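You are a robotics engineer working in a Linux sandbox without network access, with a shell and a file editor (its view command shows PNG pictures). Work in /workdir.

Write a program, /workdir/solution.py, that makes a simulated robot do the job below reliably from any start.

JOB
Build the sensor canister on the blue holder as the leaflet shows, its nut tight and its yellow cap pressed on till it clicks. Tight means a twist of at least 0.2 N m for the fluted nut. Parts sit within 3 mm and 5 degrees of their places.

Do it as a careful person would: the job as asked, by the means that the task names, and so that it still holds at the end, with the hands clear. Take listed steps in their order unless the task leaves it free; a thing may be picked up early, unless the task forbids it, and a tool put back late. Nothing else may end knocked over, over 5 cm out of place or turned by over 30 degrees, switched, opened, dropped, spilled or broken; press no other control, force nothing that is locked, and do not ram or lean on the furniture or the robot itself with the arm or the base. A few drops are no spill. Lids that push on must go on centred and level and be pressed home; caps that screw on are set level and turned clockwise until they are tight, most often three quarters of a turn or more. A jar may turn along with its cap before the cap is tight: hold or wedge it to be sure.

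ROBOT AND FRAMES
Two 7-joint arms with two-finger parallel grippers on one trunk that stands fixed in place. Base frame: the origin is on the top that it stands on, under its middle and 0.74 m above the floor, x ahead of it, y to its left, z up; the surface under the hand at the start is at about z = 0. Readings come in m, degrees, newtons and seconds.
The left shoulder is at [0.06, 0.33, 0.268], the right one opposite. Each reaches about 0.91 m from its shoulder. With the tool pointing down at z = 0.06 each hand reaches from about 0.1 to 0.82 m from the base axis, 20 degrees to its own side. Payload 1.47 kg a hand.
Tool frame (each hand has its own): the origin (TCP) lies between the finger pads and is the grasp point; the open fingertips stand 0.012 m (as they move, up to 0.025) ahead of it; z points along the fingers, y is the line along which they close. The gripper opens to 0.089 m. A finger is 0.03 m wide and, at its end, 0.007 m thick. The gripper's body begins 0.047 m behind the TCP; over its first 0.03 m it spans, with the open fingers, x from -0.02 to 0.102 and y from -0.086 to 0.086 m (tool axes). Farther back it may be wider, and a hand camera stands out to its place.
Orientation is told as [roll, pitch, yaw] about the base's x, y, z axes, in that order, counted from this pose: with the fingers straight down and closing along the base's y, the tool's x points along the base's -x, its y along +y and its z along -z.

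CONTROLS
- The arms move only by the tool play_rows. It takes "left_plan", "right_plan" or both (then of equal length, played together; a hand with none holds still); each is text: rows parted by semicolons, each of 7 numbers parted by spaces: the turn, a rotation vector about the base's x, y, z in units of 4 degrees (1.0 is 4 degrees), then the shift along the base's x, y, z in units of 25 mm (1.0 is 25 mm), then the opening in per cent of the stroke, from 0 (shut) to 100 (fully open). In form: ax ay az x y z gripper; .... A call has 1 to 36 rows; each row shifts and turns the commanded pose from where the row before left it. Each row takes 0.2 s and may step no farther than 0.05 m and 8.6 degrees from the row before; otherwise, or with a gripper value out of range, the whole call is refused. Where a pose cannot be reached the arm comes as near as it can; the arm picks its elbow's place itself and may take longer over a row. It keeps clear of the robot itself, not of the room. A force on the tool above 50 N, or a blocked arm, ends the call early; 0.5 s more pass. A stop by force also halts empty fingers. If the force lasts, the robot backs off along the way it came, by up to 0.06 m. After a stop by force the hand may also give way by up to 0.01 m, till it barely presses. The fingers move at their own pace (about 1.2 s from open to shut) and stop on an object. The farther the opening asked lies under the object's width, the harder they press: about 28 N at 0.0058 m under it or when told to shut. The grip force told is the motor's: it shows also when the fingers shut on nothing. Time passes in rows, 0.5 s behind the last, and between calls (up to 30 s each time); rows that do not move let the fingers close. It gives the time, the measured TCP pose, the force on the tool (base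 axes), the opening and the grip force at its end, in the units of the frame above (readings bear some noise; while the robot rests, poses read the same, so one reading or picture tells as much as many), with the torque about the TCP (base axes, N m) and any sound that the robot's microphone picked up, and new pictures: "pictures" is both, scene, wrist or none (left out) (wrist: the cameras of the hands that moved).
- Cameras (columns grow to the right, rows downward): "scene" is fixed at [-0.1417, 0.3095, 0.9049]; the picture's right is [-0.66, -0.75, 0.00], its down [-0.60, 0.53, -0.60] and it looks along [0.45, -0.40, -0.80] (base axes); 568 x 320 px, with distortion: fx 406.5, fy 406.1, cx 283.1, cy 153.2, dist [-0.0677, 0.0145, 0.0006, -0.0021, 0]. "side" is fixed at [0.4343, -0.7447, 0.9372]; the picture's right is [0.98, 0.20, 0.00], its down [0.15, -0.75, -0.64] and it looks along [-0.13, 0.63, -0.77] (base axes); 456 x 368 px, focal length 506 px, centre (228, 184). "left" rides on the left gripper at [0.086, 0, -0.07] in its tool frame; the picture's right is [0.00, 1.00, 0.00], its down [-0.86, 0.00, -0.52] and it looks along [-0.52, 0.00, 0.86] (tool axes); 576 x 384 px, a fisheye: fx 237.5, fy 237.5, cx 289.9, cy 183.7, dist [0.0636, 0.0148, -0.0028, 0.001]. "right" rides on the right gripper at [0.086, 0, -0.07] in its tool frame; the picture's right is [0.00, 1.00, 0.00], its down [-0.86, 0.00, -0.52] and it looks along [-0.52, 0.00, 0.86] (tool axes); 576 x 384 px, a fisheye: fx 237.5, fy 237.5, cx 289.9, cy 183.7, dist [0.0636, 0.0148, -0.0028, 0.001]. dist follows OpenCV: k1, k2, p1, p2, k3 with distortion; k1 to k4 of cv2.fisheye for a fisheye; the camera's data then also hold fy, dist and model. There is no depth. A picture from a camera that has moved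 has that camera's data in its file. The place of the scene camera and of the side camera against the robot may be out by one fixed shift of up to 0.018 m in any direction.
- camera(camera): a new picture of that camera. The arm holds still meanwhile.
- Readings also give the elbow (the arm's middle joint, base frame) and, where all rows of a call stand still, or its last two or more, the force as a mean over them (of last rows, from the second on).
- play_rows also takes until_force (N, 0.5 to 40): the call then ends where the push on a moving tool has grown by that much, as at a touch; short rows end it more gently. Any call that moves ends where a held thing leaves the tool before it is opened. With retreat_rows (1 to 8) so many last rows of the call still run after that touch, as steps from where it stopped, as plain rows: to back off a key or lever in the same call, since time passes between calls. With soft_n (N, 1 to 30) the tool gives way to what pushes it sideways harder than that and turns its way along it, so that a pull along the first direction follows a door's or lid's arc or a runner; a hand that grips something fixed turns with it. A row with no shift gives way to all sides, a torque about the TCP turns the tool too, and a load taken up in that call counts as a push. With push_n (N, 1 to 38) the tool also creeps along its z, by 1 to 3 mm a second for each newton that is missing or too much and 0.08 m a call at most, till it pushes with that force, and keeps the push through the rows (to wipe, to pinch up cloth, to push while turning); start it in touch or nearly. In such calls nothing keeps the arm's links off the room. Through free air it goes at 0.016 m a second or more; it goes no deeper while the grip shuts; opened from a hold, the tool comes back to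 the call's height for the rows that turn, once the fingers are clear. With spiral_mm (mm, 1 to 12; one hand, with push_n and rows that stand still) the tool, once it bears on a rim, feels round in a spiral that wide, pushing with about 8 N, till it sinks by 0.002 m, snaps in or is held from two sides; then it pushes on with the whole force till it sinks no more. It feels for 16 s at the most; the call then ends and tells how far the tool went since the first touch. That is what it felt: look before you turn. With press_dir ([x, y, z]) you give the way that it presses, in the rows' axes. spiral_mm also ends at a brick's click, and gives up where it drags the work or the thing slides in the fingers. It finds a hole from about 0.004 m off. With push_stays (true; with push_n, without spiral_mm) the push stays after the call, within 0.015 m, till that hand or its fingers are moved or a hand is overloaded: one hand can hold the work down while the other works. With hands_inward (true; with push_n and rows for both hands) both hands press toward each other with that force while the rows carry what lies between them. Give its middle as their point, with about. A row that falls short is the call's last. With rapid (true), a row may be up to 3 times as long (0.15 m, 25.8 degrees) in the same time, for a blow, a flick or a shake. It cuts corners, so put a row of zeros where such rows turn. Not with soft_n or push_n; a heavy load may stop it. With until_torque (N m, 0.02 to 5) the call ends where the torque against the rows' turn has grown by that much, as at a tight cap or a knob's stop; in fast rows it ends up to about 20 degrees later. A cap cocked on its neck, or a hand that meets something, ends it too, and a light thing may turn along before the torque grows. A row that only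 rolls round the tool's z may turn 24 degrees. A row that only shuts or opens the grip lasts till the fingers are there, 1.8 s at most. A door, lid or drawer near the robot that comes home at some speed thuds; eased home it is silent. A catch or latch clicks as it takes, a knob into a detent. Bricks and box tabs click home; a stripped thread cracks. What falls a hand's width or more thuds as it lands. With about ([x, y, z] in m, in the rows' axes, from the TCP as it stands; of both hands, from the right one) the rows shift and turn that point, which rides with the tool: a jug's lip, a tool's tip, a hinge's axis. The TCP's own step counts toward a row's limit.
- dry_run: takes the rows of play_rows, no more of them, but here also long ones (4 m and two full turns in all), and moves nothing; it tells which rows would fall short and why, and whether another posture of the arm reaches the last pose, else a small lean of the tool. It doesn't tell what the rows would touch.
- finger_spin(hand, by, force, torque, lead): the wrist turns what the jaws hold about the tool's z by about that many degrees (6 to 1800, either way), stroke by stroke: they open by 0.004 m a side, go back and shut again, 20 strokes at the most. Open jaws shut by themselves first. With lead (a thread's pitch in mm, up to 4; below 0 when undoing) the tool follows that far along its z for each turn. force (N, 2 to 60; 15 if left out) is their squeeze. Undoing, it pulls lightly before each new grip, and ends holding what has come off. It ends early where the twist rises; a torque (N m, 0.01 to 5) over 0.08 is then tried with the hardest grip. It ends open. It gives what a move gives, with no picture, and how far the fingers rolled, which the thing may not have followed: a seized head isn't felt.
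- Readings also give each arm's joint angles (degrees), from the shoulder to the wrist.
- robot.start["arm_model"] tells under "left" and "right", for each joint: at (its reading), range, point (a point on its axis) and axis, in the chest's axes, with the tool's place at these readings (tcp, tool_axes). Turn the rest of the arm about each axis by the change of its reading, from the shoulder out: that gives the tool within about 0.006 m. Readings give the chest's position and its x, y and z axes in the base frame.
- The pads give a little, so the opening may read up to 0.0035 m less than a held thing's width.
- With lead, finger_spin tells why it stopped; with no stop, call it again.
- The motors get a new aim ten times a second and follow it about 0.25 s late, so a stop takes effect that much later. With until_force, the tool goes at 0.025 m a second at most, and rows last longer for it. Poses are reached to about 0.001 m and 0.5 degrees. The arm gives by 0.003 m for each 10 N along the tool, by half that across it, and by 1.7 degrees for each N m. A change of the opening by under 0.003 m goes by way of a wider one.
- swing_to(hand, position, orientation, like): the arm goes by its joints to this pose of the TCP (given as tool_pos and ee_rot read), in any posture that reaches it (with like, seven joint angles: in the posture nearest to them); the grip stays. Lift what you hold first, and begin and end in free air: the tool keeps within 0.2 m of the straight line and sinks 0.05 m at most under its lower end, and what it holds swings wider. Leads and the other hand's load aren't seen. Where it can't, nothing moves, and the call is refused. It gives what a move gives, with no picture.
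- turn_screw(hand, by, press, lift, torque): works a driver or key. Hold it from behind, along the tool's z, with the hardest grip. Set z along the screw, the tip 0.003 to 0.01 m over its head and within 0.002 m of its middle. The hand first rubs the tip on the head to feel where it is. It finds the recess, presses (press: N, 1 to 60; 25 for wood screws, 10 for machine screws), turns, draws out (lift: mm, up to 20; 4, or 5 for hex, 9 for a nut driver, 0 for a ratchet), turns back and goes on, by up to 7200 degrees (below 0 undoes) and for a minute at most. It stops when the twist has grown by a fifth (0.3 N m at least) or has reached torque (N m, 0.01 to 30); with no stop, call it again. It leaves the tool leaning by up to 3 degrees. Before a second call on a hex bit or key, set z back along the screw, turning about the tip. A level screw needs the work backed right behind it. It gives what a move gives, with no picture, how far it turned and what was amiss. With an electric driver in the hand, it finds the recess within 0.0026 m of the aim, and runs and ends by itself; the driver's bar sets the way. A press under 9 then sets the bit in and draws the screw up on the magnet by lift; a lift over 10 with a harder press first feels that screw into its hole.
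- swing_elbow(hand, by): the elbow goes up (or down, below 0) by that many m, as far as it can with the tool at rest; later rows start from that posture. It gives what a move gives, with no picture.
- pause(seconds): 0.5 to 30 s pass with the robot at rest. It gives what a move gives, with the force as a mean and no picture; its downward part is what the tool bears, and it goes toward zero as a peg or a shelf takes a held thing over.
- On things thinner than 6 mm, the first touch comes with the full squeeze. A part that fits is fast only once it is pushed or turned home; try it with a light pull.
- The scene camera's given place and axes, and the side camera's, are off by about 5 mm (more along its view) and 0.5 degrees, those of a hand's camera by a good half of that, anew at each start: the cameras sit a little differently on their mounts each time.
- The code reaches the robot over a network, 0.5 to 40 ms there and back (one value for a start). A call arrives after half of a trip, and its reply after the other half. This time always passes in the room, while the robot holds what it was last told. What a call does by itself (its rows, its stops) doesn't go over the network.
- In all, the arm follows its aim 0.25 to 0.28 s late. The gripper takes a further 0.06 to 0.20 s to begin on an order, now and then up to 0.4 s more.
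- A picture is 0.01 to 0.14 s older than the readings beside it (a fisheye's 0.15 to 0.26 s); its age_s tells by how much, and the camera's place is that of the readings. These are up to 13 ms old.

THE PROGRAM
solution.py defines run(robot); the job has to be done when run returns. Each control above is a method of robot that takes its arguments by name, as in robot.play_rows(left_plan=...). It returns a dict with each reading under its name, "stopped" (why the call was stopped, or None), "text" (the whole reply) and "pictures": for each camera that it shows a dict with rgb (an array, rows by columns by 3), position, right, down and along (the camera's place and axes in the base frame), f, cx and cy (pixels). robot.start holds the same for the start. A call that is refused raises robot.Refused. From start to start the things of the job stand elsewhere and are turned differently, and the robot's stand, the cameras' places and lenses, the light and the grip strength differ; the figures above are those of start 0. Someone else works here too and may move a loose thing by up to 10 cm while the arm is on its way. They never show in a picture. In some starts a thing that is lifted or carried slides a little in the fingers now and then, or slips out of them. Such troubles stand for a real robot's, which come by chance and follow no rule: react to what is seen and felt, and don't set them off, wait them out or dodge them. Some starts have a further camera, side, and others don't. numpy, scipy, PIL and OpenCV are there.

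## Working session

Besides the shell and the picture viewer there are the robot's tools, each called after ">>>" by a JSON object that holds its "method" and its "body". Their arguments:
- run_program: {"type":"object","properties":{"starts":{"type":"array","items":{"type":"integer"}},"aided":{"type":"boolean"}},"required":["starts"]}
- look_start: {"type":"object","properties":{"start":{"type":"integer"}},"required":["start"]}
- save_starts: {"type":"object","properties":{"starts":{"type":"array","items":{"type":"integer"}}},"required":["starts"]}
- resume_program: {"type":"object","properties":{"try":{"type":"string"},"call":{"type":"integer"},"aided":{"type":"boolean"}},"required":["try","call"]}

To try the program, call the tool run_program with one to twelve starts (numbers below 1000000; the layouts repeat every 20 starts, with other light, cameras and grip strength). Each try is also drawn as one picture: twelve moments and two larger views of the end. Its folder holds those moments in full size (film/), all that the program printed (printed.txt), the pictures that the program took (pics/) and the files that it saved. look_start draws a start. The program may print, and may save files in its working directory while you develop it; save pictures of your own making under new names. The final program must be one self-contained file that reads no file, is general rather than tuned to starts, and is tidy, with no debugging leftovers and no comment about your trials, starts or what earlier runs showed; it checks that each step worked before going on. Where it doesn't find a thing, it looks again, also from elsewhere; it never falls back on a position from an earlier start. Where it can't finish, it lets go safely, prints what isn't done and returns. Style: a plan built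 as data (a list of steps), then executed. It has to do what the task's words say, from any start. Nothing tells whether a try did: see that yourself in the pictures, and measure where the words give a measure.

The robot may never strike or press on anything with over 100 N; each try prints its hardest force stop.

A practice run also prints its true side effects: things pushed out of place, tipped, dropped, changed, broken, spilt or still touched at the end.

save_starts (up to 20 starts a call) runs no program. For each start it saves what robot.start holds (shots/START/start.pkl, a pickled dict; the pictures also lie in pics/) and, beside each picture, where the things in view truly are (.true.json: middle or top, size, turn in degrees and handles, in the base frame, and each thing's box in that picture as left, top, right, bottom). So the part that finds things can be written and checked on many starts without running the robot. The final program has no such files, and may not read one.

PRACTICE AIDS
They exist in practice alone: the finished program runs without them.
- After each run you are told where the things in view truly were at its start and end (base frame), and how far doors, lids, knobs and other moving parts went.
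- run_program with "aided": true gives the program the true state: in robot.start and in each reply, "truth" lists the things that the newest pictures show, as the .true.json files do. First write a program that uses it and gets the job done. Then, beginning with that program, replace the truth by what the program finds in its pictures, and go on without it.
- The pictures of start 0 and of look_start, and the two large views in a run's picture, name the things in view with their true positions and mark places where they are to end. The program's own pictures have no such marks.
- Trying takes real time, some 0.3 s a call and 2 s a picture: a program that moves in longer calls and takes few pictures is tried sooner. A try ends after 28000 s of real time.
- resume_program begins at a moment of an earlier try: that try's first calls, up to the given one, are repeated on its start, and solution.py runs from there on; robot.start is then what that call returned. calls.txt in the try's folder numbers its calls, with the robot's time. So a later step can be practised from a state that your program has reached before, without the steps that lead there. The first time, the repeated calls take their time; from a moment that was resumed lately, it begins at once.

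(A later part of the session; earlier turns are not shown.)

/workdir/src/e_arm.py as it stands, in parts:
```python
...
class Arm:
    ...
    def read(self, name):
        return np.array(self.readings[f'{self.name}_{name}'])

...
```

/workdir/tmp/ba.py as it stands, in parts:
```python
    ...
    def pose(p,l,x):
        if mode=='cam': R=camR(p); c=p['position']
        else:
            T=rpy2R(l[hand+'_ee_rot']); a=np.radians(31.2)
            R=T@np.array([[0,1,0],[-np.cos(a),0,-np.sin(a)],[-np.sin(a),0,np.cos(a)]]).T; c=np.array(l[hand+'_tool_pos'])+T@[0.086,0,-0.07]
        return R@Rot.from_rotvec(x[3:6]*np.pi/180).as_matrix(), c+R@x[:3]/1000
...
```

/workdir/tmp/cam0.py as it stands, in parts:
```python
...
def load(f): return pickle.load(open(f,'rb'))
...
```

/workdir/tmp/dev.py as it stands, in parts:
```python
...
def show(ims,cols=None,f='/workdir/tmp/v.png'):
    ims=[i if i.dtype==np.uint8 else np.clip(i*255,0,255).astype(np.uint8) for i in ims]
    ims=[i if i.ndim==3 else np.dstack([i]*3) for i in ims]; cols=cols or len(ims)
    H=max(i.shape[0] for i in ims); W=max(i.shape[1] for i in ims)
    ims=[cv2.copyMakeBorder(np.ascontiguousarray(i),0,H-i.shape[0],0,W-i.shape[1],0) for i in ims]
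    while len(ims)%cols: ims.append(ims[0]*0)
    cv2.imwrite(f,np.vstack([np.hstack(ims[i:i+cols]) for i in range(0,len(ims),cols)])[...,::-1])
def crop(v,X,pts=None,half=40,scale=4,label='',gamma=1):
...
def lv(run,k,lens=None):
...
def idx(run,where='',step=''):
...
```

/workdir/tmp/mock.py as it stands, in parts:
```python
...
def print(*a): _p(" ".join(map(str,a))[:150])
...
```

```bash
cd /workdir; cat src/i_job.py; cat tmp/hooks.py; cat tmp/t1.py
```

```text
# ---------------------------------------------------------------- the job

SURVEY = [(1, 0.47, -0.46, 20), (1, 0.30, -0.58, 15), (0, 0.33, -0.03, 20), (0, 0.32, 0.20, 10),
          (1, 0.47, -0.22, 25), (1, 0.25, -0.10, 10)]
FOOT_SEAT, STAVE_SEAT, STAVE_CIRCLE = 0.006, 0.018, 0.0261
ROD_TOP = FOOT_SEAT + ROD_LENGTH
PALM_ROOM = 0.043
THREAD_START, NUT_SEAT, CAP_SEAT = 0.141, 0.134, 0.155
NUT_TWIST = 0.32
NUDGES = vec((0, 0), (1, 0), (0, 1.2), (0, -1.2), (-1, 0)) * MM
FAST, SLOW = 0.005, 0.0012


def camera_over(arm, point, tilt, swivel=0):
    """The tool's pose that puts the camera at the point, on the side of the arm's base unless swivelled."""
    rotation = attitude(bearing(point - arm.chain.shoulder) + 180 + swivel, tilt)
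    return Pose(point - rotation @ CAMERA_MOUNT.p, rotation)


class Job:
    def __init__(self, robot):
        self.robot, readings = robot, dict(robot.start)
        self.arms = [Arm(robot, readings, name) for name in ('left', 'right')]
        self.scene = Scene([arm.chain.shoulder for arm in self.arms])
        self.pilot = Pilot(self.arms, self.scene)

    # ------------------------------------------------------------ looking

    def survey(self):
        scene, views = self.scene, []
        for index, x, y, tilt in SURVEY:
            arm = self.arms[index]
            tool = camera_over(arm, vec(x, y, 0.43), tilt)
            arm.swing(tool, arm.chain.solve(tool))
            views.append(arm.look())
        for arm in self.arms:
            sight_fingers([view for view in views if view.lens is arm.lens])
        holder = find_holder(views)
        rack = holder and find_rack(views, holder)
        if not rack:
            raise Trouble('the holder or the rack is not to be seen')
        scene.holder, scene.rack = calibrate(views, [(holder_edges, holder), (rack_edges, rack)])
        scene.leaflet = find_leaflet(views, scene.holder)
        scene.loose = [Part(STAVE, scene.rack @ Pose.upright(*place, 180)) for place in RACK_PLACES]
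        scene.fixtures = height_map(scene.fixture_blocks())
        self.note_parts(views, LOOSE_KINDS)
        scene.map_clutter(views)
        for arm in self.arms[::-1]:
            for swivel in (75, -75):
                tool = camera_over(arm, scene.holder.p + UP * 0.3, 0, swivel)
                self.pilot.approach(arm, tool)
                views.append(arm.look())
        marks = [part for part in scene.loose if part.kind not in (STAVE, FOOT)]
        scene.holder, scene.rack, *poses = calibrate(views, [(holder_edges, scene.holder), (rack_edges, scene.rack)]
                                                     + [(part.kind.edges, part.pose) for part in marks])
        for part, pose in zip(marks, poses):
            part.pose = pose
        for part, place in zip(scene.loose, RACK_PLACES):
            part.pose = scene.rack @ Pose.upright(*place, 180)

    def note_parts(self, views, kinds, *region):
        """Adds the likeliest upright parts of these kinds to the loose ones."""
        wanted, views = list(kinds), [self.scene.screened(view) for view in views]
        found = [(score, kind, pose) for kind in {kind.name: kind for kind in kinds}.values()
                 for score, pose in find_round(views, kind, *region)]
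        for score, kind, pose in sorted(found, key=lambda candidate: -candidate[0]):
            if score > 0.3 and kind in wanted and self.scene.is_vacant(pose.p):
                wanted.remove(kind)
                self.scene.loose.append(Part(kind, pose))

    def look_round(self):
        """Pictures of the whole table."""
        views = []
        for index, x, y, tilt in SURVEY:
            arm = self.arms[index]
            self.pilot.approach(arm, camera_over(arm, vec(x, y, 0.43), tilt))
            views.append(arm.look())
        return views

    def loose_part(self, kind):
        for attempt in range(2):
            parts = [part for part in self.scene.loose if part.kind is kind]
            if parts:
                return parts[0]
            if not attempt:
                self.note_parts(self.look_round(), [kind])
        raise Trouble(f'the {kind.name} is not to be found')

    def sight(self, part, view, reach):
        """Corrects a loose part's pose from the view. Returns whether it is still about where it was."""
        open_view = self.scene.screened(view, part)
        if open_view.shows(part.pose.world(part.kind.face())).mean() < 0.6:
            return True
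        yaws = range(0, 60, 5) if part.kind is FOOT else [0]
        pose = best_pose([open_view], part.kind.edges, *part.pose.p[:2], yaws, reach, 0.001)
        if likeness([open_view], part.kind, pose) > 0.3:
            part.pose = pose
            return True
        self.scene.loose.remove(part)
        self.note_parts([view], [part.kind], part.pose.p[:2] - 0.14, part.pose.p[:2] + 0.14)
        return False

    # ------------------------------------------------------------ taking and letting go

    def take(self, part, grasp):
        """Lowers the open hand onto the part and shuts it."""
        arm = grasp.arm
        if arm.feel((grasp.tool, FAST)):
            raise Trouble(f'the fingers met something beside the {part.kind.name}')
        arm.set_fingers(0)
        if not -0.0035 < arm.gap - part.kind.width < 0.002:
            arm.set_fingers(grasp.opening)
            raise Trouble(f'the fingers missed the {part.kind.name}')
        grip = arm.tool.inverse() @ part.pose
        part.grip, arm.load = Pose(grip.p * (1, 0, 1), grip.R), part
        self.scene.loose.remove(part)

    def fetch(self, kind):
        """Picks up a round part. Returns the arm that holds it."""
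        for _ in range(4):
            part = self.loose_part(kind)
            arm, tool, opening = grasp = self.pilot.grasp_round(part)
            part.failed_grasps.append(grasp)
            grip = Pose(-part.pose.p, np.eye(3)) @ tool
            self.pilot.approach(arm, tool, opening)
            if not self.sight(part, arm.look(), 0.007):
                continue
            if kind is not FOOT:
                arm.move(grip.shifted(part.pose.p + UP * (kind.height - kind.pinch + 0.02)))
                if not self.sight(part, arm.look(), 0.002):
                    continue
            arm.move(Pose(np.r_[grip.p[:2] + part.pose.p[:2], arm.aim.p[2]], grip.R))
            self.take(part, Grasp(arm, grip.shifted(part.pose.p), opening))
            return arm
        raise Trouble(f'the {kind.name} cannot be got hold of')

    def leave(self, arm, seat, room=0.010):
        """Lets the held part go as built in, draws the hand up and returns a picture of it."""
        part = arm.load
        arm.release(room)
        part.pose = seat
        self.scene.built.append(part)
        arm.move(raised(arm.aim, TRAVEL_HEIGHTS[0]))
        return arm.look()

    @staticmethod
    def tool_for(arm, pose, lift=0.0):
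        """The tool's pose that puts the held part at this pose, lifted by so much."""
        return pose.shifted(UP * lift) @ arm.load.grip.inverse()

    @staticmethod
    def held_pose(arm):
        return arm.tool @ arm.load.grip

    def feel_in(self, arm, seat, entry, force=4.0):
        """Lowers the held part through an opening at the height entry down to its seat. Returns how far above it ends."""
        def at(height):
            return self.tool_for(arm, seat, height - seat.p[2])

        bottom = seat.p[2]
        marks = [(entry + 0.004, FAST), (max(entry - 0.004, bottom), SLOW), (min(entry - 0.004, bottom + 0.004), FAST), (bottom - 0.004, SLOW)]
        arm.feel(*[(at(height), step) for height, step in marks if height >= bottom or step is SLOW], force=force)
        return self.held_pose(arm).p[2] - bottom

    # ------------------------------------------------------------ steps

    @property
    def foot(self):
        return self.scene.built[0].pose

    def on_rod(self, height, yaw=0):
        return Pose.upright(*self.foot.p[:2], height, yaw)

    def set_foot(self):
        arm, holder = self.fetch(FOOT), self.scene.holder
        seat = self.pilot.placing(arm, [holder @ Pose.upright(0, 0, FOOT_SEAT, yaw) for yaw in range(0, 360, 60)])
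        self.pilot.approach(arm, self.tool_for(arm, seat))
        arm.move(self.tool_for(arm, seat, 0.022))
        view = arm.look()
        arm.load.grip = view.tool.inverse() @ fit_upright([view], FOOT.edges, self.held_pose(arm), turns=True)
        arm.move(self.tool_for(arm, seat, 0.016))
        if self.feel_in(arm, seat, HOLDER_TOP) > 0.0025:
            raise Trouble('the foot does not go into the pocket')
        view = self.leave(arm, self.held_pose(arm), 0.018)
        self.scene.built[0].pose = fit_upright([view], FOOT.edges, Pose.upright(*self.foot.p[:2], FOOT_SEAT, self.foot.yaw), turns=True)

    def bring_over_rod(self, kind):
        """Fetches a part and holds it over the rod. Returns the arm and the part's yaw."""
        arm = self.fetch(kind)
        yaw = self.pilot.placing(arm, [self.on_rod(ROD_TOP, yaw) for yaw in YAWS]).yaw
        self.pilot.approach(arm, self.tool_for(arm, self.on_rod(ROD_TOP + 0.035, yaw)))
        arm.look()
        return arm, yaw

    def thread_ring(self, kind, height):
        arm, yaw = self.bring_over_rod(kind)
        entry = self.tool_for(arm, self.on_rod(ROD_TOP, yaw))
        depth = entry.p[2] - ROD_TOP + PALM_ROOM
        if arm.feel((entry.shifted(UP * 0.004), FAST), (entry.shifted(-UP * 0.004), SLOW), (entry.shifted(-UP * depth), FAST)):
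            raise Trouble(f'the {kind.name} does not go over the rod')
        self.leave(arm, self.on_rod(height, yaw))

    def set_stave(self):
        slots = [self.foot @ Pose.upright(0, 0, STAVE_SEAT - FOOT_SEAT, yaw) @ Pose.upright(STAVE_CIRCLE, 0)
                 for yaw in range(0, 360, 60)]
        free = [slot for slot in slots
                if not any(flat_distance(slot.p, part.pose.p) < 0.01 for part in self.scene.built)]
        stave, grasp, seat = self.pilot.grasp_stave([part for part in self.scene.loose if part.kind is STAVE], free)
        arm = grasp.arm
        stave.failed_grasps.append(grasp)
        self.pilot.approach(arm, grasp.tool, grasp.opening)
        arm.look()
        arm.move(grasp.tool.shifted(UP * 0.025))
        arm.look()
        self.take(stave, grasp)
        self.pilot.approach(arm, self.tool_for(arm, seat))
        arm.look()
        for nudge in NUDGES:
            aim = seat @ Pose.upright(*nudge)
            arm.move(self.tool_for(arm, aim, 0.026), 0.025)
            view = arm.look()
            held, pivot = self.held_pose(arm), self.held_pose(arm).world(UP * 0.09)

            def pose_of(x):
                lean = turn(held.R[:, 1] * x[1])
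                return Pose(pivot + lean @ (held.p - pivot) + held.R[:, 0] * x[0] * MM + UP * x[2] * MM, lean @ held.R)
            fitted = pose_of(fit_edges([view], STAVE.edges, pose_of, np.zeros(3), vec(1, 1, 3), (3, 1.5)))
            arm.load.grip = view.tool.inverse() @ fitted
            arm.move(self.tool_for(arm, aim, 0.022))
            if self.feel_in(arm, aim, FOOT_SEAT + FOOT_TOP, 7) < 0.005:
                return self.leave(arm, seat, 0.005)
        raise Trouble('the stave does not go into its slot')

    def set_lid(self, height):
        arm, yaw = self.bring_over_rod(LID)
        seat = self.on_rod(height, yaw)
        entry = self.tool_for(arm, self.on_rod(ROD_TOP, yaw))
        if arm.feel((entry.shifted(UP * 0.004), FAST), (entry.shifted(-UP * 0.004), SLOW)):
            raise Trouble('the lid does not go over the rod')
        if self.feel_in(arm, seat, STAVE_SEAT + STAVE.height, 8) > 0.002:
            raise Trouble('the lid does not go over the staves')
        self.leave(arm, seat)

    def set_nut(self):
        arm, yaw = self.bring_over_rod(NUT)
        if self.feel_in(arm, self.on_rod(THREAD_START, yaw), ROD_TOP) > 0.004:
            raise Trouble('the nut does not go over the rod')
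        self.leave(arm, self.on_rod(THREAD_START, yaw))

    def tighten_nut(self):
        arm, nut = self.pilot.active, self.scene.built[-1]
        start = bearing(nut.pose.p - arm.chain.shoulder) + 180 + 160
        tool = Pose(self.on_rod(NUT_SEAT + 0.0085 + tip_reach(NUT.width)).p, attitude(start))
        self.pilot.approach(arm, tool, NUT.width + 0.008)
        arm.move(tool.shifted(UP * 0.025))
        if arm.feel((tool, FAST)):
            raise Trouble('the fingers met something beside the nut')
        stroke = [Pose(tool.p, attitude(start - angle)) for angle in np.linspace(0, 320, 15)]
        for _ in range(8):
            arm.set_fingers(0)
            tight = not arm.play(stroke[1:], until_torque=0.1)
            arm.set_fingers(NUT.width + 0.008)
            if tight:
                break
            arm.play(stroke[-2::-1])
        arm.move(Pose(tool.p, arm.aim.R))
        arm.play(arm.way_to(stroke[7], 0.01))
        arm.call(self.robot.finger_spin, arm.aim, hand=arm.name, by=360, force=20, torque=NUT_TWIST, lead=1.2)
        arm.aim, arm.opening = arm.tool, NUT.width + 0.010
        nut.pose = self.on_rod(NUT_SEAT)
        arm.set_fingers(NUT.width + 0.012)
        arm.move(raised(arm.aim, TRAVEL_HEIGHTS[0]))
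        arm.look()

    def press_cap(self):
        arm, yaw = self.bring_over_rod(CAP)
        seat = self.on_rod(CAP_SEAT, yaw)
        arm.feel((self.tool_for(arm, seat, 0.012), FAST), (self.tool_for(arm, seat, -0.012), SLOW), force=16)
        self.leave(arm, seat)

    def stand_clear(self):
        for arm in self.arms:
            if arm.load is None:
                arm.move(raised(arm.aim, TRAVEL_HEIGHTS[2]))


Step = namedtuple('Step', 'title action arguments', defaults=[()])

PLAN = [
    Step('find the holder, the rack and the parts', Job.survey),
    Step('set the foot into the holder', Job.set_foot),
    Step('thread on the first ballast disc', Job.thread_ring, (DISC, 0.034)),
    Step('thread on the second ballast disc', Job.thread_ring, (DISC, 0.046)),
    Step('thread on the spacer', Job.thread_ring, (SPACER, 0.058)),
    Step('thread on the battery', Job.thread_ring, (BATTERY, 0.068)),
    Step('thread on the logger board', Job.thread_ring, (BOARD, 0.082)),
    *(Step(f'set stave {number}, pads outward', Job.set_stave) for number in range(1, 7)),
    Step('put the lid on', Job.set_lid, (0.111,)),
    Step('put the nut on', Job.set_nut),
    Step('tighten the nut', Job.tighten_nut),
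    Step('press the cap on', Job.press_cap),
    Step('stand clear', Job.stand_clear),
]


def run(robot):
    job = Job(robot)
    for index, step in enumerate(PLAN):
        for attempt in range(4):
            try:
                step.action(job, *step.arguments)
                break
            except (Trouble, robot.Refused) as trouble:
                print(f'{step.title}: {trouble}')
                if any(arm.load for arm in job.arms):
                    return
                if isinstance(trouble, Slip):
                    try:
                        arm = trouble.arm
                        arm.set_fingers(0.08)
                        arm.look()
                        for swivel in (50, -50):
                            job.pilot.approach(arm, camera_over(arm, vec(*trouble.part.pose.p[:2], 0.33), 0, swivel))
                            arm.look()
                    except Trouble as again:
                        print(again)
                if 'found' in str(trouble):
                    break


# ---- dev hooks
import sys as _sys, pickle as _pk, time as _tm
_LOG = open('log.txt', 'w', buffering=1); _T0 = _tm.time(); _N = [0]; _JOB = []; _STEP = ['']
def _log(*a): print(*a, file=_LOG)
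def _where():
    f = _sys._getframe(2); names = []
    while f and f.f_code.co_name != 'run':
        if f.f_code.co_name not in ('play', 'call', '_look', 'look', '_step', '_w'): names.append(f.f_code.co_name)
        f = f.f_back
    return '/'.join(names[::-1])
def _r(v, k=1000, n=1): return ' '.join('%.*f' % (n, x * k) for x in np.ravel(v))
_call0 = Arm.call
def _call(self, control, goal, **kw):
    try: return _call0(self, control, goal, **kw)
    except self.robot.Refused as e: _log('REFUSED', _where(), e); raise
    finally:
        R = self.readings; t = self.tool; _N[0] += 1
        extra = [x for x in R['text'].split('\n') if x and not x.startswith(('left_', 'right_', 'chest', 't:', 'left joints', 'right joints', 'truth'))]
        _log(f"#{_N[0]} t{R['t']:.1f} w{_tm.time() - _T0:.0f} {self.name[0]} {_where()} p {_r(t.p)} err {_r(t.p - goal.p)} | {_r(turn_between(goal.R, t.R), 1)} F {_r(self.read('force'), 1)} Tz {self.read('torque')[2]:.2f} gap {self.gap * 1000:.1f} J {_r(self.joints, 1, 0)}", *[x[:260] for x in extra])
Arm.call = _call
_look0 = Arm.look
def _look(self):
    v = _look0(self); R = self.readings; job = _JOB[0]; sc = job.scene
    P = lambda p: p and (p.p, p.R)
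    d = dict(rgb=cv2.imencode('.png', R['pictures'][self.name]['rgb'])[1], hand=self.name, tool=P(v.tool), gap=v.gap, error=self.lens.error, truth=R.get('truth'), where=_where(), step=_STEP[0],
             lens={k: R['pictures'][self.name][k] for k in ('f', 'fy', 'cx', 'cy', 'dist')}, load=self.load and (self.load.kind.name, P(self.load.grip)),
             holder=P(sc.holder), rack=P(sc.rack), leaflet=P(sc.leaflet), loose=[(p.kind.name, P(p.pose)) for p in sc.loose], built=[(p.kind.name, P(p.pose)) for p in sc.built])
    _pk.dump(d, open('v%03d.pkl' % _N[0], 'wb'))
    if self.load and R.get('truth'):
        mid = (v.tool @ self.load.grip).world(UP * {'foot': 0.0785, 'stave': 0.05}.get(self.load.kind.name, getattr(self.load.kind, 'height', 0) / 2))
        t = min(R['truth'], key=lambda t: np.linalg.norm(mid - t['centre']))
        _log('   held', t['name'], 'truth-belief (tool axes)', _r((t['centre'] - mid) @ v.tool.R), 'tilt', t.get('tilt'), 'yaw', t.get('yaw'), round((v.tool @ self.load.grip).yaw, 1))
    return v
Arm.look = _look
_init0 = Job.__init__
def _init(self, robot): _init0(self, robot); _JOB.append(self)
Job.__init__ = _init
def _wrap(step):
    def _step(job, *a):
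        _STEP[0] = step.title; _log('==', step.title, 'cpu %.0f' % _tm.process_time())
        try: return step.action(job, *a)
        except BaseException as e: _log('!!', repr(e)); raise
        finally:
            if step.action is Job.survey:
                sc = job.scene; np.savez_compressed('maps.npz', clutter=sc.clutter, fixtures=sc.fixtures)
                _log('   mounts', *[_r(a.lens.error, 1, 2) + ' |' for a in job.arms], 'holder', sc.holder and (_r(sc.holder.p), round(sc.holder.yaw, 2)), [(p.kind.name, _r(p.pose.p[:2])) for p in sc.loose])
    return step._replace(action=_step)
PLAN[:] = [_wrap(s) for s in PLAN]
def _trace(name):
    f = globals()[name]
    def _w(*a, **k):
        r = f(*a, **k)
        if 'find_round' not in _where(): _log('   ', name, _where(), np.round(r, 2) if not isinstance(r, Pose) else (_r(r.p), round(r.yaw, 1)))
        return r
    globals()[name] = _w
for _n in ('likeness',): _trace(_n)
_slip0 = Slip.__init__
def _slip(self, arm, part): _slip0(self, arm, part); _log('   SLIP', part.kind.name, 'at', _r(part.pose.p))
Slip.__init__ = _slip
exec(open('/workdir/tmp/dev.py').read())
import collections
R=collections.defaultdict(list)
def fit_load(view, kind, held, lam):
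    tool=view.tool
    steps=np.arange(-7,7.1,0.5)
    sl=grid(steps,[-0.5,0,0.5],steps).reshape(-1,3)
    pen=lam*np.minimum(np.abs(sl[:,0])+0.3*np.abs(sl[:,2]),np.abs(sl[:,2])+0.3*np.abs(sl[:,0]))+0.01*(-sl[:,2]).clip(0)
    sc=match([view],kind.edges,held,sl*MM@tool.R.T)
    b=(sc-pen).argmax(); s=sl[b]; pose=held.shifted(tool.R@s*MM)
    sight=unit(tool.local(pose.world(kind.face()).mean(0))-view.lens.mount.p); across=vec(sight[2],0,-sight[0])
    def pose_of(x): return pose.shifted(tool.R@(across*x[0]+vec(0,x[1],0))*MM)
    x=fit_edges([view],kind.edges,pose_of,np.zeros(2),vec(2,1),(1.5,1.5))
    return pose_of(x),sc[b]
runs=[f'015_start{n}' for n in (0,1,2,3,9,13)]+[f'019_start{n}' for n in (2,13,24,26,27,28)]
slid={('019_start2',153),('019_start13',46),('019_start27',76)}
for run in runs:
  for k in idx(run,'bring_over_rod'):
    v=lv(run,k)
    if not v.kind: continue
    for lam in (0.0,0.015,0.04):
      if (run,k) in slid:
        p,sc=fit_load(v,v.kind,v.held,lam); print(run,k,lam,(p.p-v.held.p)@v.tool.R*1000,round(sc,2)); continue
      for sl in ((0,0,0),(0,0,3),(3.3,0,0),(-3.3,0,0)):
        p,sc=fit_load(v,v.kind,v.held.shifted(-v.tool.R@vec(*sl)*MM),lam)
        R[v.kind.name,lam,sl].append(np.r_[((p.p-v.held.p)@v.tool.R*1000)[0],sc])
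for n in dict.fromkeys(k[0] for k in R):
  for lam in (0.0,0.015,0.04):
    print(n.ljust(13),lam,len(R[n,lam,(0,0,0)]),' | '.join('%5.2f %4.2f max %3.1f'%(x[:,0].mean(),x[:,0].std(),np.abs(x[:,0]).max()) for k,x in R.items() if k[:2]==(n,lam) for x in [np.array(x)]),'min score %.2f'%min(r[1] for r in R[n,lam,(0,0,0)]))
```

```bash
cd /workdir; cat tmp/mock.py tmp/dev.py tmp/sub.py tmp/lg.sh; cat tmp/probe1.py
```

```text
exec(open('/workdir/tmp/dev.py').read())
SC=pickle.load(open('/workdir/tmp/scenes.pkl','rb'))
KN={k.name:k for k in LOOSE_KINDS+[STAVE]}
class Fake:
    class Refused(Exception): pass
    def __init__(s,n):
        s.start=pickle.load(open(f'/workdir/shots/{n}/start.pkl','rb')); s.t=0; s.log=[]
    def put(s,h,pose,q):
        return {h+'_tool_pos':pose.p,h+'_ee_rot':Rotation.from_matrix(pose.R@FINGERS_DOWN).as_euler('xyz',degrees=True),h+'_joint angles':q,'stopped':None,'text':'heard: snap'}
    def arm(s,h): return [a for a in s.job.arms if a.name==h][0]
    def swing_to(s,hand,position,orientation,like):
        a=s.arm(hand); s.t+=1.5+np.abs(a.joints-like).max()/70
        if s.job.pilot.active is not a: s.log.append('~'+hand[0])
        return s.put(hand,Pose(np.array(position),Rotation.from_euler('xyz',orientation,degrees=True).as_matrix()@FINGERS_DOWN),np.array(like))
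    def finger_spin(s,hand,**k): s.t+=30; return {'stopped':'the twist at the wrist rose to the torque asked for'}
    def play_rows(s,left_plan=None,right_plan=None,**k):
        h='left' if left_plan else 'right'; a=s.arm(h); p=a.aim; q=a.joints
        rows=np.array([r.split() for r in (left_plan or right_plan).split(';')],float); s.t+=0.5+0.2*len(rows)
        for r in rows:
            assert np.linalg.norm(r[3:6])<=2 and np.linalg.norm(r[:3])<=(6 if not r[3:6].any() else 2.15),r
            p=Pose(p.p+r[3:6]*0.025,turn(r[:3]*4)@p.R); q=a.chain.solve(p,q)
            assert q is not None and (np.abs(q[6])<175),(p,q)
        out=s.put(h,p,q); g=rows[-1,6]/100*STROKE
        if g==0: g=a.load.kind.width if a.load else min(s.job.scene.loose+s.job.scene.built[-1:],key=lambda t:flat_distance(t.pose.p,p.p)).kind.width
        out[h+'_finger_gap']=g
        if 'until_torque' in k and s.t%7<1.5: out['stopped']='torque'
        return out
def survey(job):
    d=SC[job.robot.n]; sc=job.scene
    for index,x,y,tilt in SURVEY:
        arm=job.arms[index]; tool=camera_over(arm,vec(x,y,0.43),tilt); arm.swing(tool,arm.chain.solve(tool))
    sc.holder,sc.rack,sc.leaflet=(Pose(*d[k]) for k in ('holder','rack','leaflet')); sc.loose=[Part(KN[k],Pose(*p)) for k,p in d['loose']]
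    sc.fixtures=height_map(sc.fixture_blocks()); sc.clutter=d['clutter'].astype(np.float32)
    for arm in job.arms[::-1]:
        for swivel in (75,-75): job.pilot.approach(arm,camera_over(arm,sc.holder.p+UP*0.3,0,swivel))
    job.robot.log.clear()
PLAN[0]=PLAN[0]._replace(action=survey)
class FV:
    def __init__(s,a): s.tool=a.tool
Arm.look=lambda a:(a.play([a.aim]),FV(a))[1]
Job.sight=lambda *a:True
fit_upright=lambda v,m,p,**k:p
fit_edges=lambda v,m,p,x,*a,**k:x
_take=Job.take
def take(job,part,grasp):
    tilt=np.degrees(np.arcsin(grasp.tool.R[2,0]))
    job.robot.log.append(f"{grasp.arm.name[0].upper()}{part.kind.name.split()[-1][:3]}"+(f"{tilt:+.0f}" if abs(tilt)>1 and part.kind is not STAVE else '')+('' if part.kind is STAVE else {14:'',12:"'",8:'!'}[round((grasp.opening-part.kind.width)*1000)])); _take(job,part,grasp)
Job.take=take
_i=Job.__init__
def init(job,robot): _i(job,robot); robot.job=job
Job.__init__=init
if os.path.exists('/workdir/tmp/mock2.py'): exec(open('/workdir/tmp/mock2.py').read())
_p=print
def print(*a): _p(" ".join(map(str,a))[:150])
for n in map(int,sys.argv[1:]) if len(sys.argv)>1 else range(20):
    r=Fake(n); r.n=n; t0=time.time(); run(r); print(n,'sim %.0f cpu %.1f'%(r.t,time.time()-t0),' '.join(r.log))
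import sys,glob,pickle,os,time
for _f in sorted(glob.glob('/workdir/src/*.py')): exec(compile(open(_f).read(),_f,'exec'))
np.set_printoptions(precision=2,suppress=True,linewidth=200)
def tool_of(l,h): return Pose(np.array(l[h+'_tool_pos']),Rotation.from_euler('xyz',l[h+'_ee_rot'],degrees=True).as_matrix()@FINGERS_DOWN)
RUNS={int(d.split('start')[-1]):d for d in sorted(glob.glob('/workdir/runs/01[23]_start*'))}
NAMES='R1 L1 L2 R2 R3 RN0 RN1 RN2 LN0 LN1 LN2'.split()
def load_survey(n,mode='tool'):
    s=pickle.load(open(f'/workdir/shots/{n}/start.pkl','rb'))
    lens={h:Lens(s['pictures'][h]) for h in ('left','right')}
    V={}
    for k in NAMES:
        p,l=pickle.load(open(f'{RUNS[n]}/{k}.pkl','rb')); h='right' if k[0]=='R' else 'left'
        t=tool_of(l,h)
        if mode=='cam': t=Pose(p['position'],Rotation.from_matrix(np.array([p[k] for k in ('right','down','along')]).T).as_matrix())@CAMERA_MOUNT.inverse()
        V[k]=View(lens[h],p['rgb'],t,l[h+'_finger_gap']); V[k].rgb=p['rgb']
    T,H,a=pickle.load(open(f'{RUNS[n]}/truth.pkl','rb'))
    return V,lens,T,Pose.upright(H[0],H[1],0,np.degrees(a))
def show(ims,cols=None,f='/workdir/tmp/v.png'):
    ims=[i if i.dtype==np.uint8 else np.clip(i*255,0,255).astype(np.uint8) for i in ims]
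    ims=[i if i.ndim==3 else np.dstack([i]*3) for i in ims]; cols=cols or len(ims)
    H=max(i.shape[0] for i in ims); W=max(i.shape[1] for i in ims)
    ims=[cv2.copyMakeBorder(np.ascontiguousarray(i),0,H-i.shape[0],0,W-i.shape[1],0) for i in ims]
    while len(ims)%cols: ims.append(ims[0]*0)
    cv2.imwrite(f,np.vstack([np.hstack(ims[i:i+cols]) for i in range(0,len(ims),cols)])[...,::-1])
def crop(v,X,pts=None,half=40,scale=4,label='',gamma=1):
    c=v.project(np.array(X,float)).round().astype(int)
    M=np.array([[scale,0,(half-c[0])*scale],[0,scale,(half-c[1])*scale]],float)
    im=cv2.warpAffine(v.rgb,M,(int(2*half*scale),int(2*half*scale)),flags=cv2.INTER_CUBIC)
    if gamma!=1: im=(255*(im/255.)**(1/gamma)).astype(np.uint8)
    if pts is not None:
        if isinstance(pts,Edges): pts=pts.points[pts.weights>0]
        for u in (v.project(pts)-c+half)*scale: cv2.circle(im,(int(round(u[0])),int(round(u[1]))),1 if scale>5 else 0,(255,0,255),-1)
    cv2.putText(im,label,(3,12),0,0.4,(255,255,0)); return im
KINDS={'canister foot':FOOT,'ballast disc':DISC,'nylon spacer':SPACER,'ring battery':BATTERY,'logger board':BOARD,'canister lid':LID,'fluted nut':NUT,'marker cap':CAP}
def load_cal(n,f='cal0'):
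    V,lens,T,H=load_survey(n); C=pickle.load(open(f'/workdir/tmp/{f}.pkl','rb'))[n]
    for h in lens: lens[h].correct(C[h])
    return V,lens,T,H
def marks(T,H,foot=False):
    return [(holder_edges,H)]+[(KINDS[t['name']].edges,Pose.upright(*t['centre'][:2])) for t in T if t['name'] in KINDS and (foot or 'foot' not in t['name'])]
X4={'left':[3.01,-2.16,1.22,-0.39,0.24,0.06],'right':[-2.38,-1.38,5.94,0.17,0.21,0.07]}
def load_view(f,h,lens=None,err=None):
    p,l=pickle.load(open(f,'rb'))
    if lens is None: lens=Lens(p); lens.correct(X4[h] if err is None else err)
    v=View(lens,p['rgb'],tool_of(l,h),l[h+'_finger_gap']); v.rgb=p['rgb']; v.l=l; return v
FAR=NAMES[:5]
KN={k.name:k for k in LOOSE_KINDS+[STAVE]}
def lv(run,k,lens=None):
    d=pickle.load(open(glob.glob(f'/workdir/runs/{run}/v{k:03d}.pkl')[0],'rb')); rgb=cv2.imdecode(d['rgb'],1)
    if lens is None: lens=Lens(d['lens']); lens.correct(d['error'])
    v=View(lens,rgb,Pose(*d['tool']),d['gap']); v.rgb=rgb; v.d=d; v.T=d['truth']
    v.built=[Part(KN[k],Pose(*p[:2])) for k,p in d['built']]; v.loose=[Part(KN[k],Pose(*p[:2])) for k,p in d['loose']]
    v.holder=d['holder'] and Pose(*d['holder']); v.rack=d['rack'] and Pose(*d['rack'])
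    v.kind,v.grip=(KN[d['load'][0]],Pose(*d['load'][1])) if d['load'] else (None,None)
    v.held=v.grip and v.tool@v.grip
    return v
def idx(run,where='',step=''):
    out=[]
    for l in open(f'/workdir/runs/{run}/log.txt'):
        if l.startswith('=='): st=l
        if l.startswith('#'):
            k=int(l.split()[0][1:]); w=l.split()[4]
            if os.path.exists(f'/workdir/runs/{run}/v{k:03d}.pkl') and w.endswith(where) and step in st and k not in out: out.append(k)
    return out
def sub(p,*pairs):
    p='/workdir/src/'+p; s=open(p).read()
    for a,b in pairs:
        assert s.count(a)==1,(p,a,s.count(a)); s=s.replace(a,b)
    open(p,'w').write(s)
def between(p,a,b,new):
    p='/workdir/src/'+p; s=open(p).read(); i=s.index(a); j=s.index(b,i) if b else len(s)
    open(p,'w').write(s[:i]+new+s[j:])
#!/bin/bash
# lg.sh run from to [width]
awk -v a=$2 -v b=$3 '/^#/{n=substr($1,2)+0} n>=a && n<=b' /workdir/runs/$1/log.txt | sed -E 's/ w[0-9]+//; s/thread_ring\/|bring_over_rod\/|approach\/follow\/|set_stave\///g; s/ Tz [-0-9.]+//; s/; the commanded pose.*//; s/the force on the tool changed by as much as was asked/TOUCH/; s/truth-belief \(tool axes\)/T-B/' | cut -c1-${4:-190}

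def run(robot):
    job = Job(robot); job.survey(); job.set_foot()
    def spiral(arm, mode, radius):
        t0, z0 = arm.readings['t'], arm.tool.p[2]
        if mode == 'own':
            a = np.arange(1, 25) * np.pi / 4
            r = radius * np.minimum(np.arange(1, 25) / 16, 1) * np.minimum((24 - np.arange(1, 25)) / 2, 1)
            arm.play([arm.aim.shifted(vec(q * np.cos(b), q * np.sin(b), 0)) for q, b in zip(r, a)], push_n=2.5, press_dir=[0, 0, -1])
        else:
            arm.play([arm.aim] * 2, push_n=3, spiral_mm=radius * 1000 + 1, press_dir=[0, 0, -1])
        arm.aim = arm.tool
        return f"{mode} t {arm.readings['t'] - t0:.1f} sank {(z0 - arm.tool.p[2]) * 1000:.1f}"
    arm, yaw = job.bring_over_rod(DISC)
    for mode in ('in', 'own'):
        for off in ((3, 0), (0, -2.5), (-1.7, 0)):
            at = job.tool_for(arm, job.on_rod(ROD_TOP, yaw).shifted(vec(*off, 0) * MM))
            arm.move(at.shifted(UP * 0.008)); hit = arm.feel((at.shifted(-UP * 0.005), SLOW), force=3)
            print('ring', off, hit, '%.1f' % ((job.held_pose(arm).p[2] - ROD_TOP) * 1000), hit and spiral(arm, mode, 0.004), _r((job.held_pose(arm).p - job.foot.p)[:2]))
            arm.move(raised(arm.aim, at.p[2] + 0.02), 0.02); arm.look()
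    entry = job.tool_for(arm, job.on_rod(ROD_TOP, yaw)); arm.move(entry.shifted(UP * 0.008)); arm.feel((entry.shifted(-UP * 0.06), FAST)); job.leave(arm, job.on_rod(0.034))
    slots = [job.foot @ Pose.upright(0, 0, STAVE_SEAT - FOOT_SEAT, yaw) @ Pose.upright(0.026, 0) for yaw in range(0, 360, 60)]
    stave, grasp, seat = job.pilot.grasp_stave([p for p in job.scene.loose if p.kind is STAVE], slots); arm = grasp.arm
    job.pilot.approach(arm, grasp.tool, grasp.opening); arm.move(grasp.tool.shifted(UP * 0.025)); job.take(stave, grasp)
    job.pilot.approach(arm, job.tool_for(arm, seat)); arm.look()
    for mode in ('own', 'in'):
        for off in ((0, 0), (-1.2, 0), (1.2, 0), (0, 1.5), (0, -1.5), (-2, 0), (2, 1)):
            aim = seat @ Pose.upright(*(vec(*off) * MM))
            arm.move(job.tool_for(arm, aim, 0.024), 0.02); h = job.feel_in(arm, aim, 0.034, 3)
            print('stave', off, '%.1f' % (h * 1000), h > 0.005 and spiral(arm, mode, 0.002), _r(seat.local(job.held_pose(arm).p)))
            arm.move(raised(arm.aim, job.tool_for(arm, aim, 0.03).p[2]), 0.02); arm.look()
```

```bash
cd /workdir; ls runs; for r in 015_start1 015_start5 019_start2 019_start5 019_start26; do echo "=== $r"; n=$(grep -n -m1 -E "SLIP|slipped|left the" runs/$r/log.txt | cut -d: -f1); sed -n "$((n-3)),$((n+2))p" runs/$r/log.txt | sed -E 's/ w[0-9]+//; s/ J [-0-9 ]+/ /' | cut -c1-260; done
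```

```text
002_start1
003_start2
004_start2
005_start4
006_start4
007_start4
008_start4
009_start4
010_start4
011_start4
012_start0
012_start18
012_start3
012_start8
013_start1
013_start10
013_start11
013_start12
013_start13
013_start14
013_start2
013_start4
013_start5
013_start6
013_start7
013_start9
014_start0
015_start0
015_start1
015_start13
015_start18
015_start2
015_start3
015_start5
015_start9
016_start5
017_start0
018_start0
019_start13
019_start18
019_start2
019_start24
019_start26
019_start27
019_start28
019_start5
020_start0
021_start4
=== 015_start1
#27 t75.7 r set_foot/fetch/take/feel p 222.2 165.6 129.9 err -0.2 0.4 -0.2 | 0.0 0.0 0.1 F -0.1 0.4 -1.0 Tz -0.01 gap 21.9 
#28 t77.0 r set_foot/fetch/take/set_fingers p 222.1 165.5 129.6 err -0.3 0.3 -0.5 | -0.1 0.0 0.1 F -0.3 0.3 -0.4 Tz 0.03 gap 7.9 
#29 t78.5 r set_foot/approach/follow/move p 221.9 164.9 220.8 err -0.5 -0.3 0.8 | 0.0 0.0 0.1 F 0.2 -0.1 -0.9 Tz 0.01 gap 7.9 
#30 t79.7 r set_foot/approach/follow/swing p 318.0 72.7 222.5 err -39.0 72.6 2.5 | -0.2 -0.5 20.2 F 8.0 -4.9 1.3 Tz 0.01 gap 0.2 stopped (right hand): the held thing left the tool; the commanded pose is now the measured one
!! Trouble('the foot slipped out of the fingers')
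== set the foot into the holder cpu 28
=== 015_start5
=== 019_start2
#57 t121.0 r thread_ring/bring_over_rod/fetch/move p 291.0 214.9 56.9 err -0.4 0.4 0.6 | -0.1 0.0 -0.2 F -0.1 -0.3 0.4 Tz -0.01 gap 50.0 
#58 t122.8 r thread_ring/bring_over_rod/fetch/take/feel p 290.9 215.2 26.7 err -0.5 0.7 0.4 | -0.2 0.1 -0.2 F 0.5 0.2 0.1 Tz 0.02 gap 50.0 
#59 t124.1 r thread_ring/bring_over_rod/fetch/take/set_fingers p 291.0 215.2 26.9 err -0.4 0.7 0.6 | -0.1 0.0 -0.2 F -0.1 -0.4 0.1 Tz -0.01 gap 35.8 
   SLIP ballast disc at 290.6 214.6 193.5
#60 t126.6 r thread_ring/bring_over_rod/approach/follow/move p 290.8 215.2 220.4 err -0.6 0.7 0.4 | -0.1 0.0 -0.2 F 0.4 -0.6 -0.1 Tz 0.02 gap 20.6 heard: thud
!! Slip('the ballast disc slipped out of the fingers')
=== 019_start5
#35 t89.0 r set_foot/fetch/move p 112.3 -198.0 219.9 err -0.1 -1.0 -0.1 | 0.0 0.1 -0.0 F -0.2 0.0 -0.1 Tz 0.04 gap 21.8 
#36 t93.0 r set_foot/fetch/take/feel p 112.8 -196.8 134.5 err 0.4 0.2 -0.8 | -0.0 0.1 -0.0 F 0.1 -1.4 -0.4 Tz -0.02 gap 21.8 
#37 t94.4 r set_foot/fetch/take/set_fingers p 112.7 -196.9 134.5 err 0.3 0.1 -0.8 | 0.0 0.1 -0.0 F 0.8 -0.4 -1.1 Tz 0.01 gap 8.1 
   SLIP foot at 109.7 -200.6 85.6
#38 t95.9 r set_foot/approach/follow/move p 112.1 -196.9 220.1 err -0.3 0.1 0.1 | 0.0 0.1 -0.0 F 0.0 0.6 0.1 Tz 0.03 gap 0.2 
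!! Slip('the foot slipped out of the fingers')
=== 019_start26
#111 t221.9 l set_stave p 450.4 -145.2 143.5 err -1.2 0.5 -0.7 | 0.2 -0.2 -0.1 F -0.9 0.2 -0.3 Tz 0.02 gap 17.6 
#112 t223.5 l set_stave/take/feel p 451.5 -145.5 118.5 err -0.1 0.2 -0.7 | 0.2 -0.1 -0.0 F -1.1 -0.2 -0.1 Tz 0.00 gap 17.6 
#113 t224.9 l set_stave/take/set_fingers p 451.3 -145.6 118.5 err -0.3 0.1 -0.7 | 0.2 -0.1 -0.0 F 1.0 -0.4 0.6 Tz 0.02 gap 6.8 
   SLIP stave at 451.2 -150.1 104.1
#114 t226.7 l set_stave/approach/follow/move p 450.9 -145.9 218.6 err -0.7 -0.2 -1.4 | 0.2 -0.2 0.0 F 0.2 0.9 -0.6 Tz -0.01 gap 0.2 
!! Slip('the stave slipped out of the fingers')sed: invalid option -- '3'
Usage: sed [OPTION]... {script-only-if-no-other-script} [input-file]...

  -n, --quiet, --silent
                 suppress automatic printing of pattern space
      --debug
                 annotate program execution
  -e script, --expression=script
                 add the script to the commands to be executed
  -f script-file, --file=script-file
                 add the contents of script-file to the commands to be executed
  --follow-symlinks
                 follow symlinks when processing in place
  -i[SUFFIX], --in-place[=SUFFIX]
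                 edit files in place (makes backup if SUFFIX supplied)
  -l N, --line-length=N
                 specify the desired line-wrap length for the 'l' command
  --posix
                 disable all GNU extensions.
  -E, -r, --regexp-extended
                 use extended regular expressions in the script
                 (for portability use POSIX -E).
  -s, --separate
                 consider files as separate rather than as a single,
                 continuous long stream.
      --sandbox
                 operate in sandbox mode (disable e/r/w commands).
  -u, --unbuffered
                 load minimal amounts of data from the input files and flush
                 the output buffers more often
  -z, --null-data
                 separate lines by NUL characters
      --help     display this help and exit
      --version  output version information and exit

If no -e, --expression, -f, or --file option is given, then the first
non-option argument is taken as the sed script to interpret.  All
remaining arguments are names of input files; if no input files are
specified, then the standard input is read.

GNU sed home page: <https://www.gnu.org/software/sed/>.
General help using GNU software: <https://www.gnu.org/gethelp/>.
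```

```bash
cd /workdir; cat > tmp/t.py <<'E'
exec(open('/workdir/tmp/dev.py').read())
for run in ('019_start24','019_start28','019_start27'):
    print(run)
    for k in idx(run,'leave'):
        v=lv(run,k)
        f=[t for t in v.T if 'foot' in t['name']]
        if f: f=f[0]; print(k,v.d['step'][:22].ljust(22),(np.array(f['centre'])[:2]-v.built[0].pose.p[:2])*1000, f.get('yaw'), f.get('tilt'), round(v.built[0].pose.yaw,1))
print(v.T[0])
E
python tmp/t.py
```

```text
019_start24
36 set the foot into the  [0.32 0.16] -91.0 0 0.2
52 thread on the first ba [-0.06  0.39] -91.0 0 -1.0
71 thread on the second b [-0.06  0.39] -91.0 0 -1.0
85 thread on the spacer   [-0.06  0.39] -91.0 0 -1.0
99 thread on the battery  [-0.06  0.39] -91.0 0 -1.0
113 thread on the logger b [-0.06  0.39] -91.0 0 -1.0
130 set stave 1, pads outw [-0.06  0.39] -91.0 0 -1.0
146 set stave 2, pads outw [-0.06  0.39] -91.0 0 -1.0
162 set stave 3, pads outw [-0.06  0.39] -91.0 0 -1.0
178 set stave 4, pads outw [-0.06  0.39] -90.0 0 -1.0
198 set stave 5, pads outw [-0.06  0.39] -91.0 0 -1.0
214 set stave 6, pads outw [-0.06  0.39] -91.0 0 -1.0
229 put the lid on         [-0.06  0.39] -91.0 0 -1.0
243 put the nut on         [-0.06  0.39] -91.0 0 -1.0
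315 press the cap on       [-0.06  0.39] -91.0 0 -1.0
019_start28
36 set the foot into the  [-0.68 -0.26] 149.0 0 59.9
50 thread on the first ba [-0.43  0.1 ] 149.0 0 59.0
66 thread on the second b [-0.43  0.1 ] 149.0 0 59.0
80 thread on the spacer   [-0.43  0.1 ] 149.0 0 59.0
94 thread on the battery  [-0.43  0.1 ] 149.0 0 59.0
108 thread on the logger b [-0.43  0.1 ] 149.0 0 59.0
129 set stave 1, pads outw [-0.43  0.1 ] 150.0 0 59.0
145 set stave 2, pads outw [-0.43  0.1 ] 150.0 0 59.0
161 set stave 3, pads outw [-0.43  0.1 ] 149.0 0 59.0
181 set stave 4, pads outw [-0.43  0.1 ] 150.0 0 59.0
201 set stave 5, pads outw [-0.43  0.1 ] 150.0 0 59.0
217 set stave 6, pads outw [-0.43  0.1 ] 149.0 0 59.0
232 put the lid on         [-0.43  0.1 ] 149.0 0 59.0
246 put the nut on         [-0.43  0.1 ] 149.0 0 59.0
297 press the cap on       [-0.43  0.1 ] 148.0 0 59.0
019_start27
36 set the foot into the  [-0.18  0.23] -167.0 0 45.2
52 thread on the first ba [-0.35  0.09] -167.0 0 44.3
66 thread on the second b [-0.35  0.09] -167.0 0 44.3
{'name': 'canister foot', 'centre': [0.429, -0.207, 0.085], 'size': [0.066, 0.066, 0.157], 'yaw': -167.0, 'tilt': 0, 'foot_top_z': [0.006, 0.163]}
```

```bash
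cd /workdir; cat > tmp/t.py <<'E'
exec(open('/workdir/tmp/dev.py').read())
for run,k0,name in (('015_start1',30,'foot'),('019_start2',60,'disc'),('019_start5',38,'foot'),('019_start26',114,'stave')):
    ks=[k for k in idx(run) if k>k0][:3]
    print(run,ks)
    for k in ks[-1:]:
        v=lv(run,k)
        for t in v.T:
            if name in t['name']: print('  ',t)
v=[lv('019_start26',k) for k in (116,118,120)]
t=[t for t in v[1].T if 'stave' in t['name'] and t['centre'][2]<0.03][0]
show([crop(x,t['centre'],half=70,scale=3) for x in v])
print(pickle.load(open('/workdir/shots/0/start.pkl','rb'))['arm_model']['left']['range'])
E
python tmp/t.py; ls runs/015_start1 | head -30
```

```text
015_start1 [32, 34, 36]
   {'name': 'canister foot', 'centre': [0.223, 0.166, 0.079], 'size': [0.066, 0.066, 0.157], 'yaw': -101.0, 'tilt': 0, 'foot_top_z': [0.0, 0.157]}
019_start2 [62, 64, 66]
   {'name': 'ballast disc', 'centre': [0.307, -0.1, 0.04], 'size': [0.036, 0.036, 0.012], 'yaw': 14.0, 'tilt': 0, 'foot_top_z': [0.034, 0.046]}
   {'name': 'ballast disc', 'centre': [0.29, 0.213, 0.006], 'size': [0.036, 0.036, 0.012], 'yaw': -38.0, 'tilt': 0, 'foot_top_z': [0.0, 0.012]}
019_start5 [40, 42, 44]
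   {'name': 'canister foot', 'centre': [0.115, -0.198, 0.079], 'size': [0.066, 0.066, 0.157], 'yaw': 117.0, 'tilt': 0, 'foot_top_z': [0.0, 0.157]}
019_start26 [116, 118, 120]
   {'name': 'force stave', 'centre': [0.386, -0.15, 0.054], 'size': [0.021, 0.007, 0.1], 'yaw': -90.0, 'tilt': 8, 'foot_top_z': [0.004, 0.104]}
   {'name': 'force stave', 'centre': [0.392, -0.205, 0.054], 'size': [0.021, 0.007, 0.1], 'yaw': -90.0, 'tilt': 0, 'foot_top_z': [0.004, 0.104]}
   {'name': 'force stave', 'centre': [0.392, -0.26, 0.054], 'size': [0.021, 0.007, 0.1], 'yaw': -90.0, 'tilt': 0, 'foot_top_z': [0.004, 0.104]}
   {'name': 'force stave', 'centre': [0.395, -0.093, 0.006], 'size': [0.021, 0.007, 0.1], 'yaw': 86.0, 'tilt': 90, 'foot_top_z': [0.0, 0.012]}
   {'name': 'force stave', 'centre': [0.452, -0.205, 0.054], 'size': [0.021, 0.007, 0.1], 'yaw': -90.0, 'tilt': 0, 'foot_top_z': [0.004, 0.104]}
   {'name': 'force stave', 'centre': [0.452, -0.26, 0.054], 'size': [0.021, 0.007, 0.1], 'yaw': -90.0, 'tilt': 0, 'foot_top_z': [0.004, 0.104]}
[[-175.0, 175.0], [-116.0, 118.0], [-175.0, 175.0], [-3.0, 181.0], [-175.0, 175.0], [-95.0, 178.0], [-175.0, 175.0]]
calls.txt
film
film.png
log.txt
maps.npz
pics
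printed.txt
solution.py
v002.pkl
v004.pkl
v006.pkl
v008.pkl
v010.pkl
v012.pkl
v014.pkl
v016.pkl
v019.pkl
v021.pkl
v025.pkl
v032.pkl
v034.pkl
v036.pkl
v038.pkl
v040.pkl
v042.pkl
v045.pkl
v052.pkl
v057.pkl
v059.pkl
v061.pkl
```

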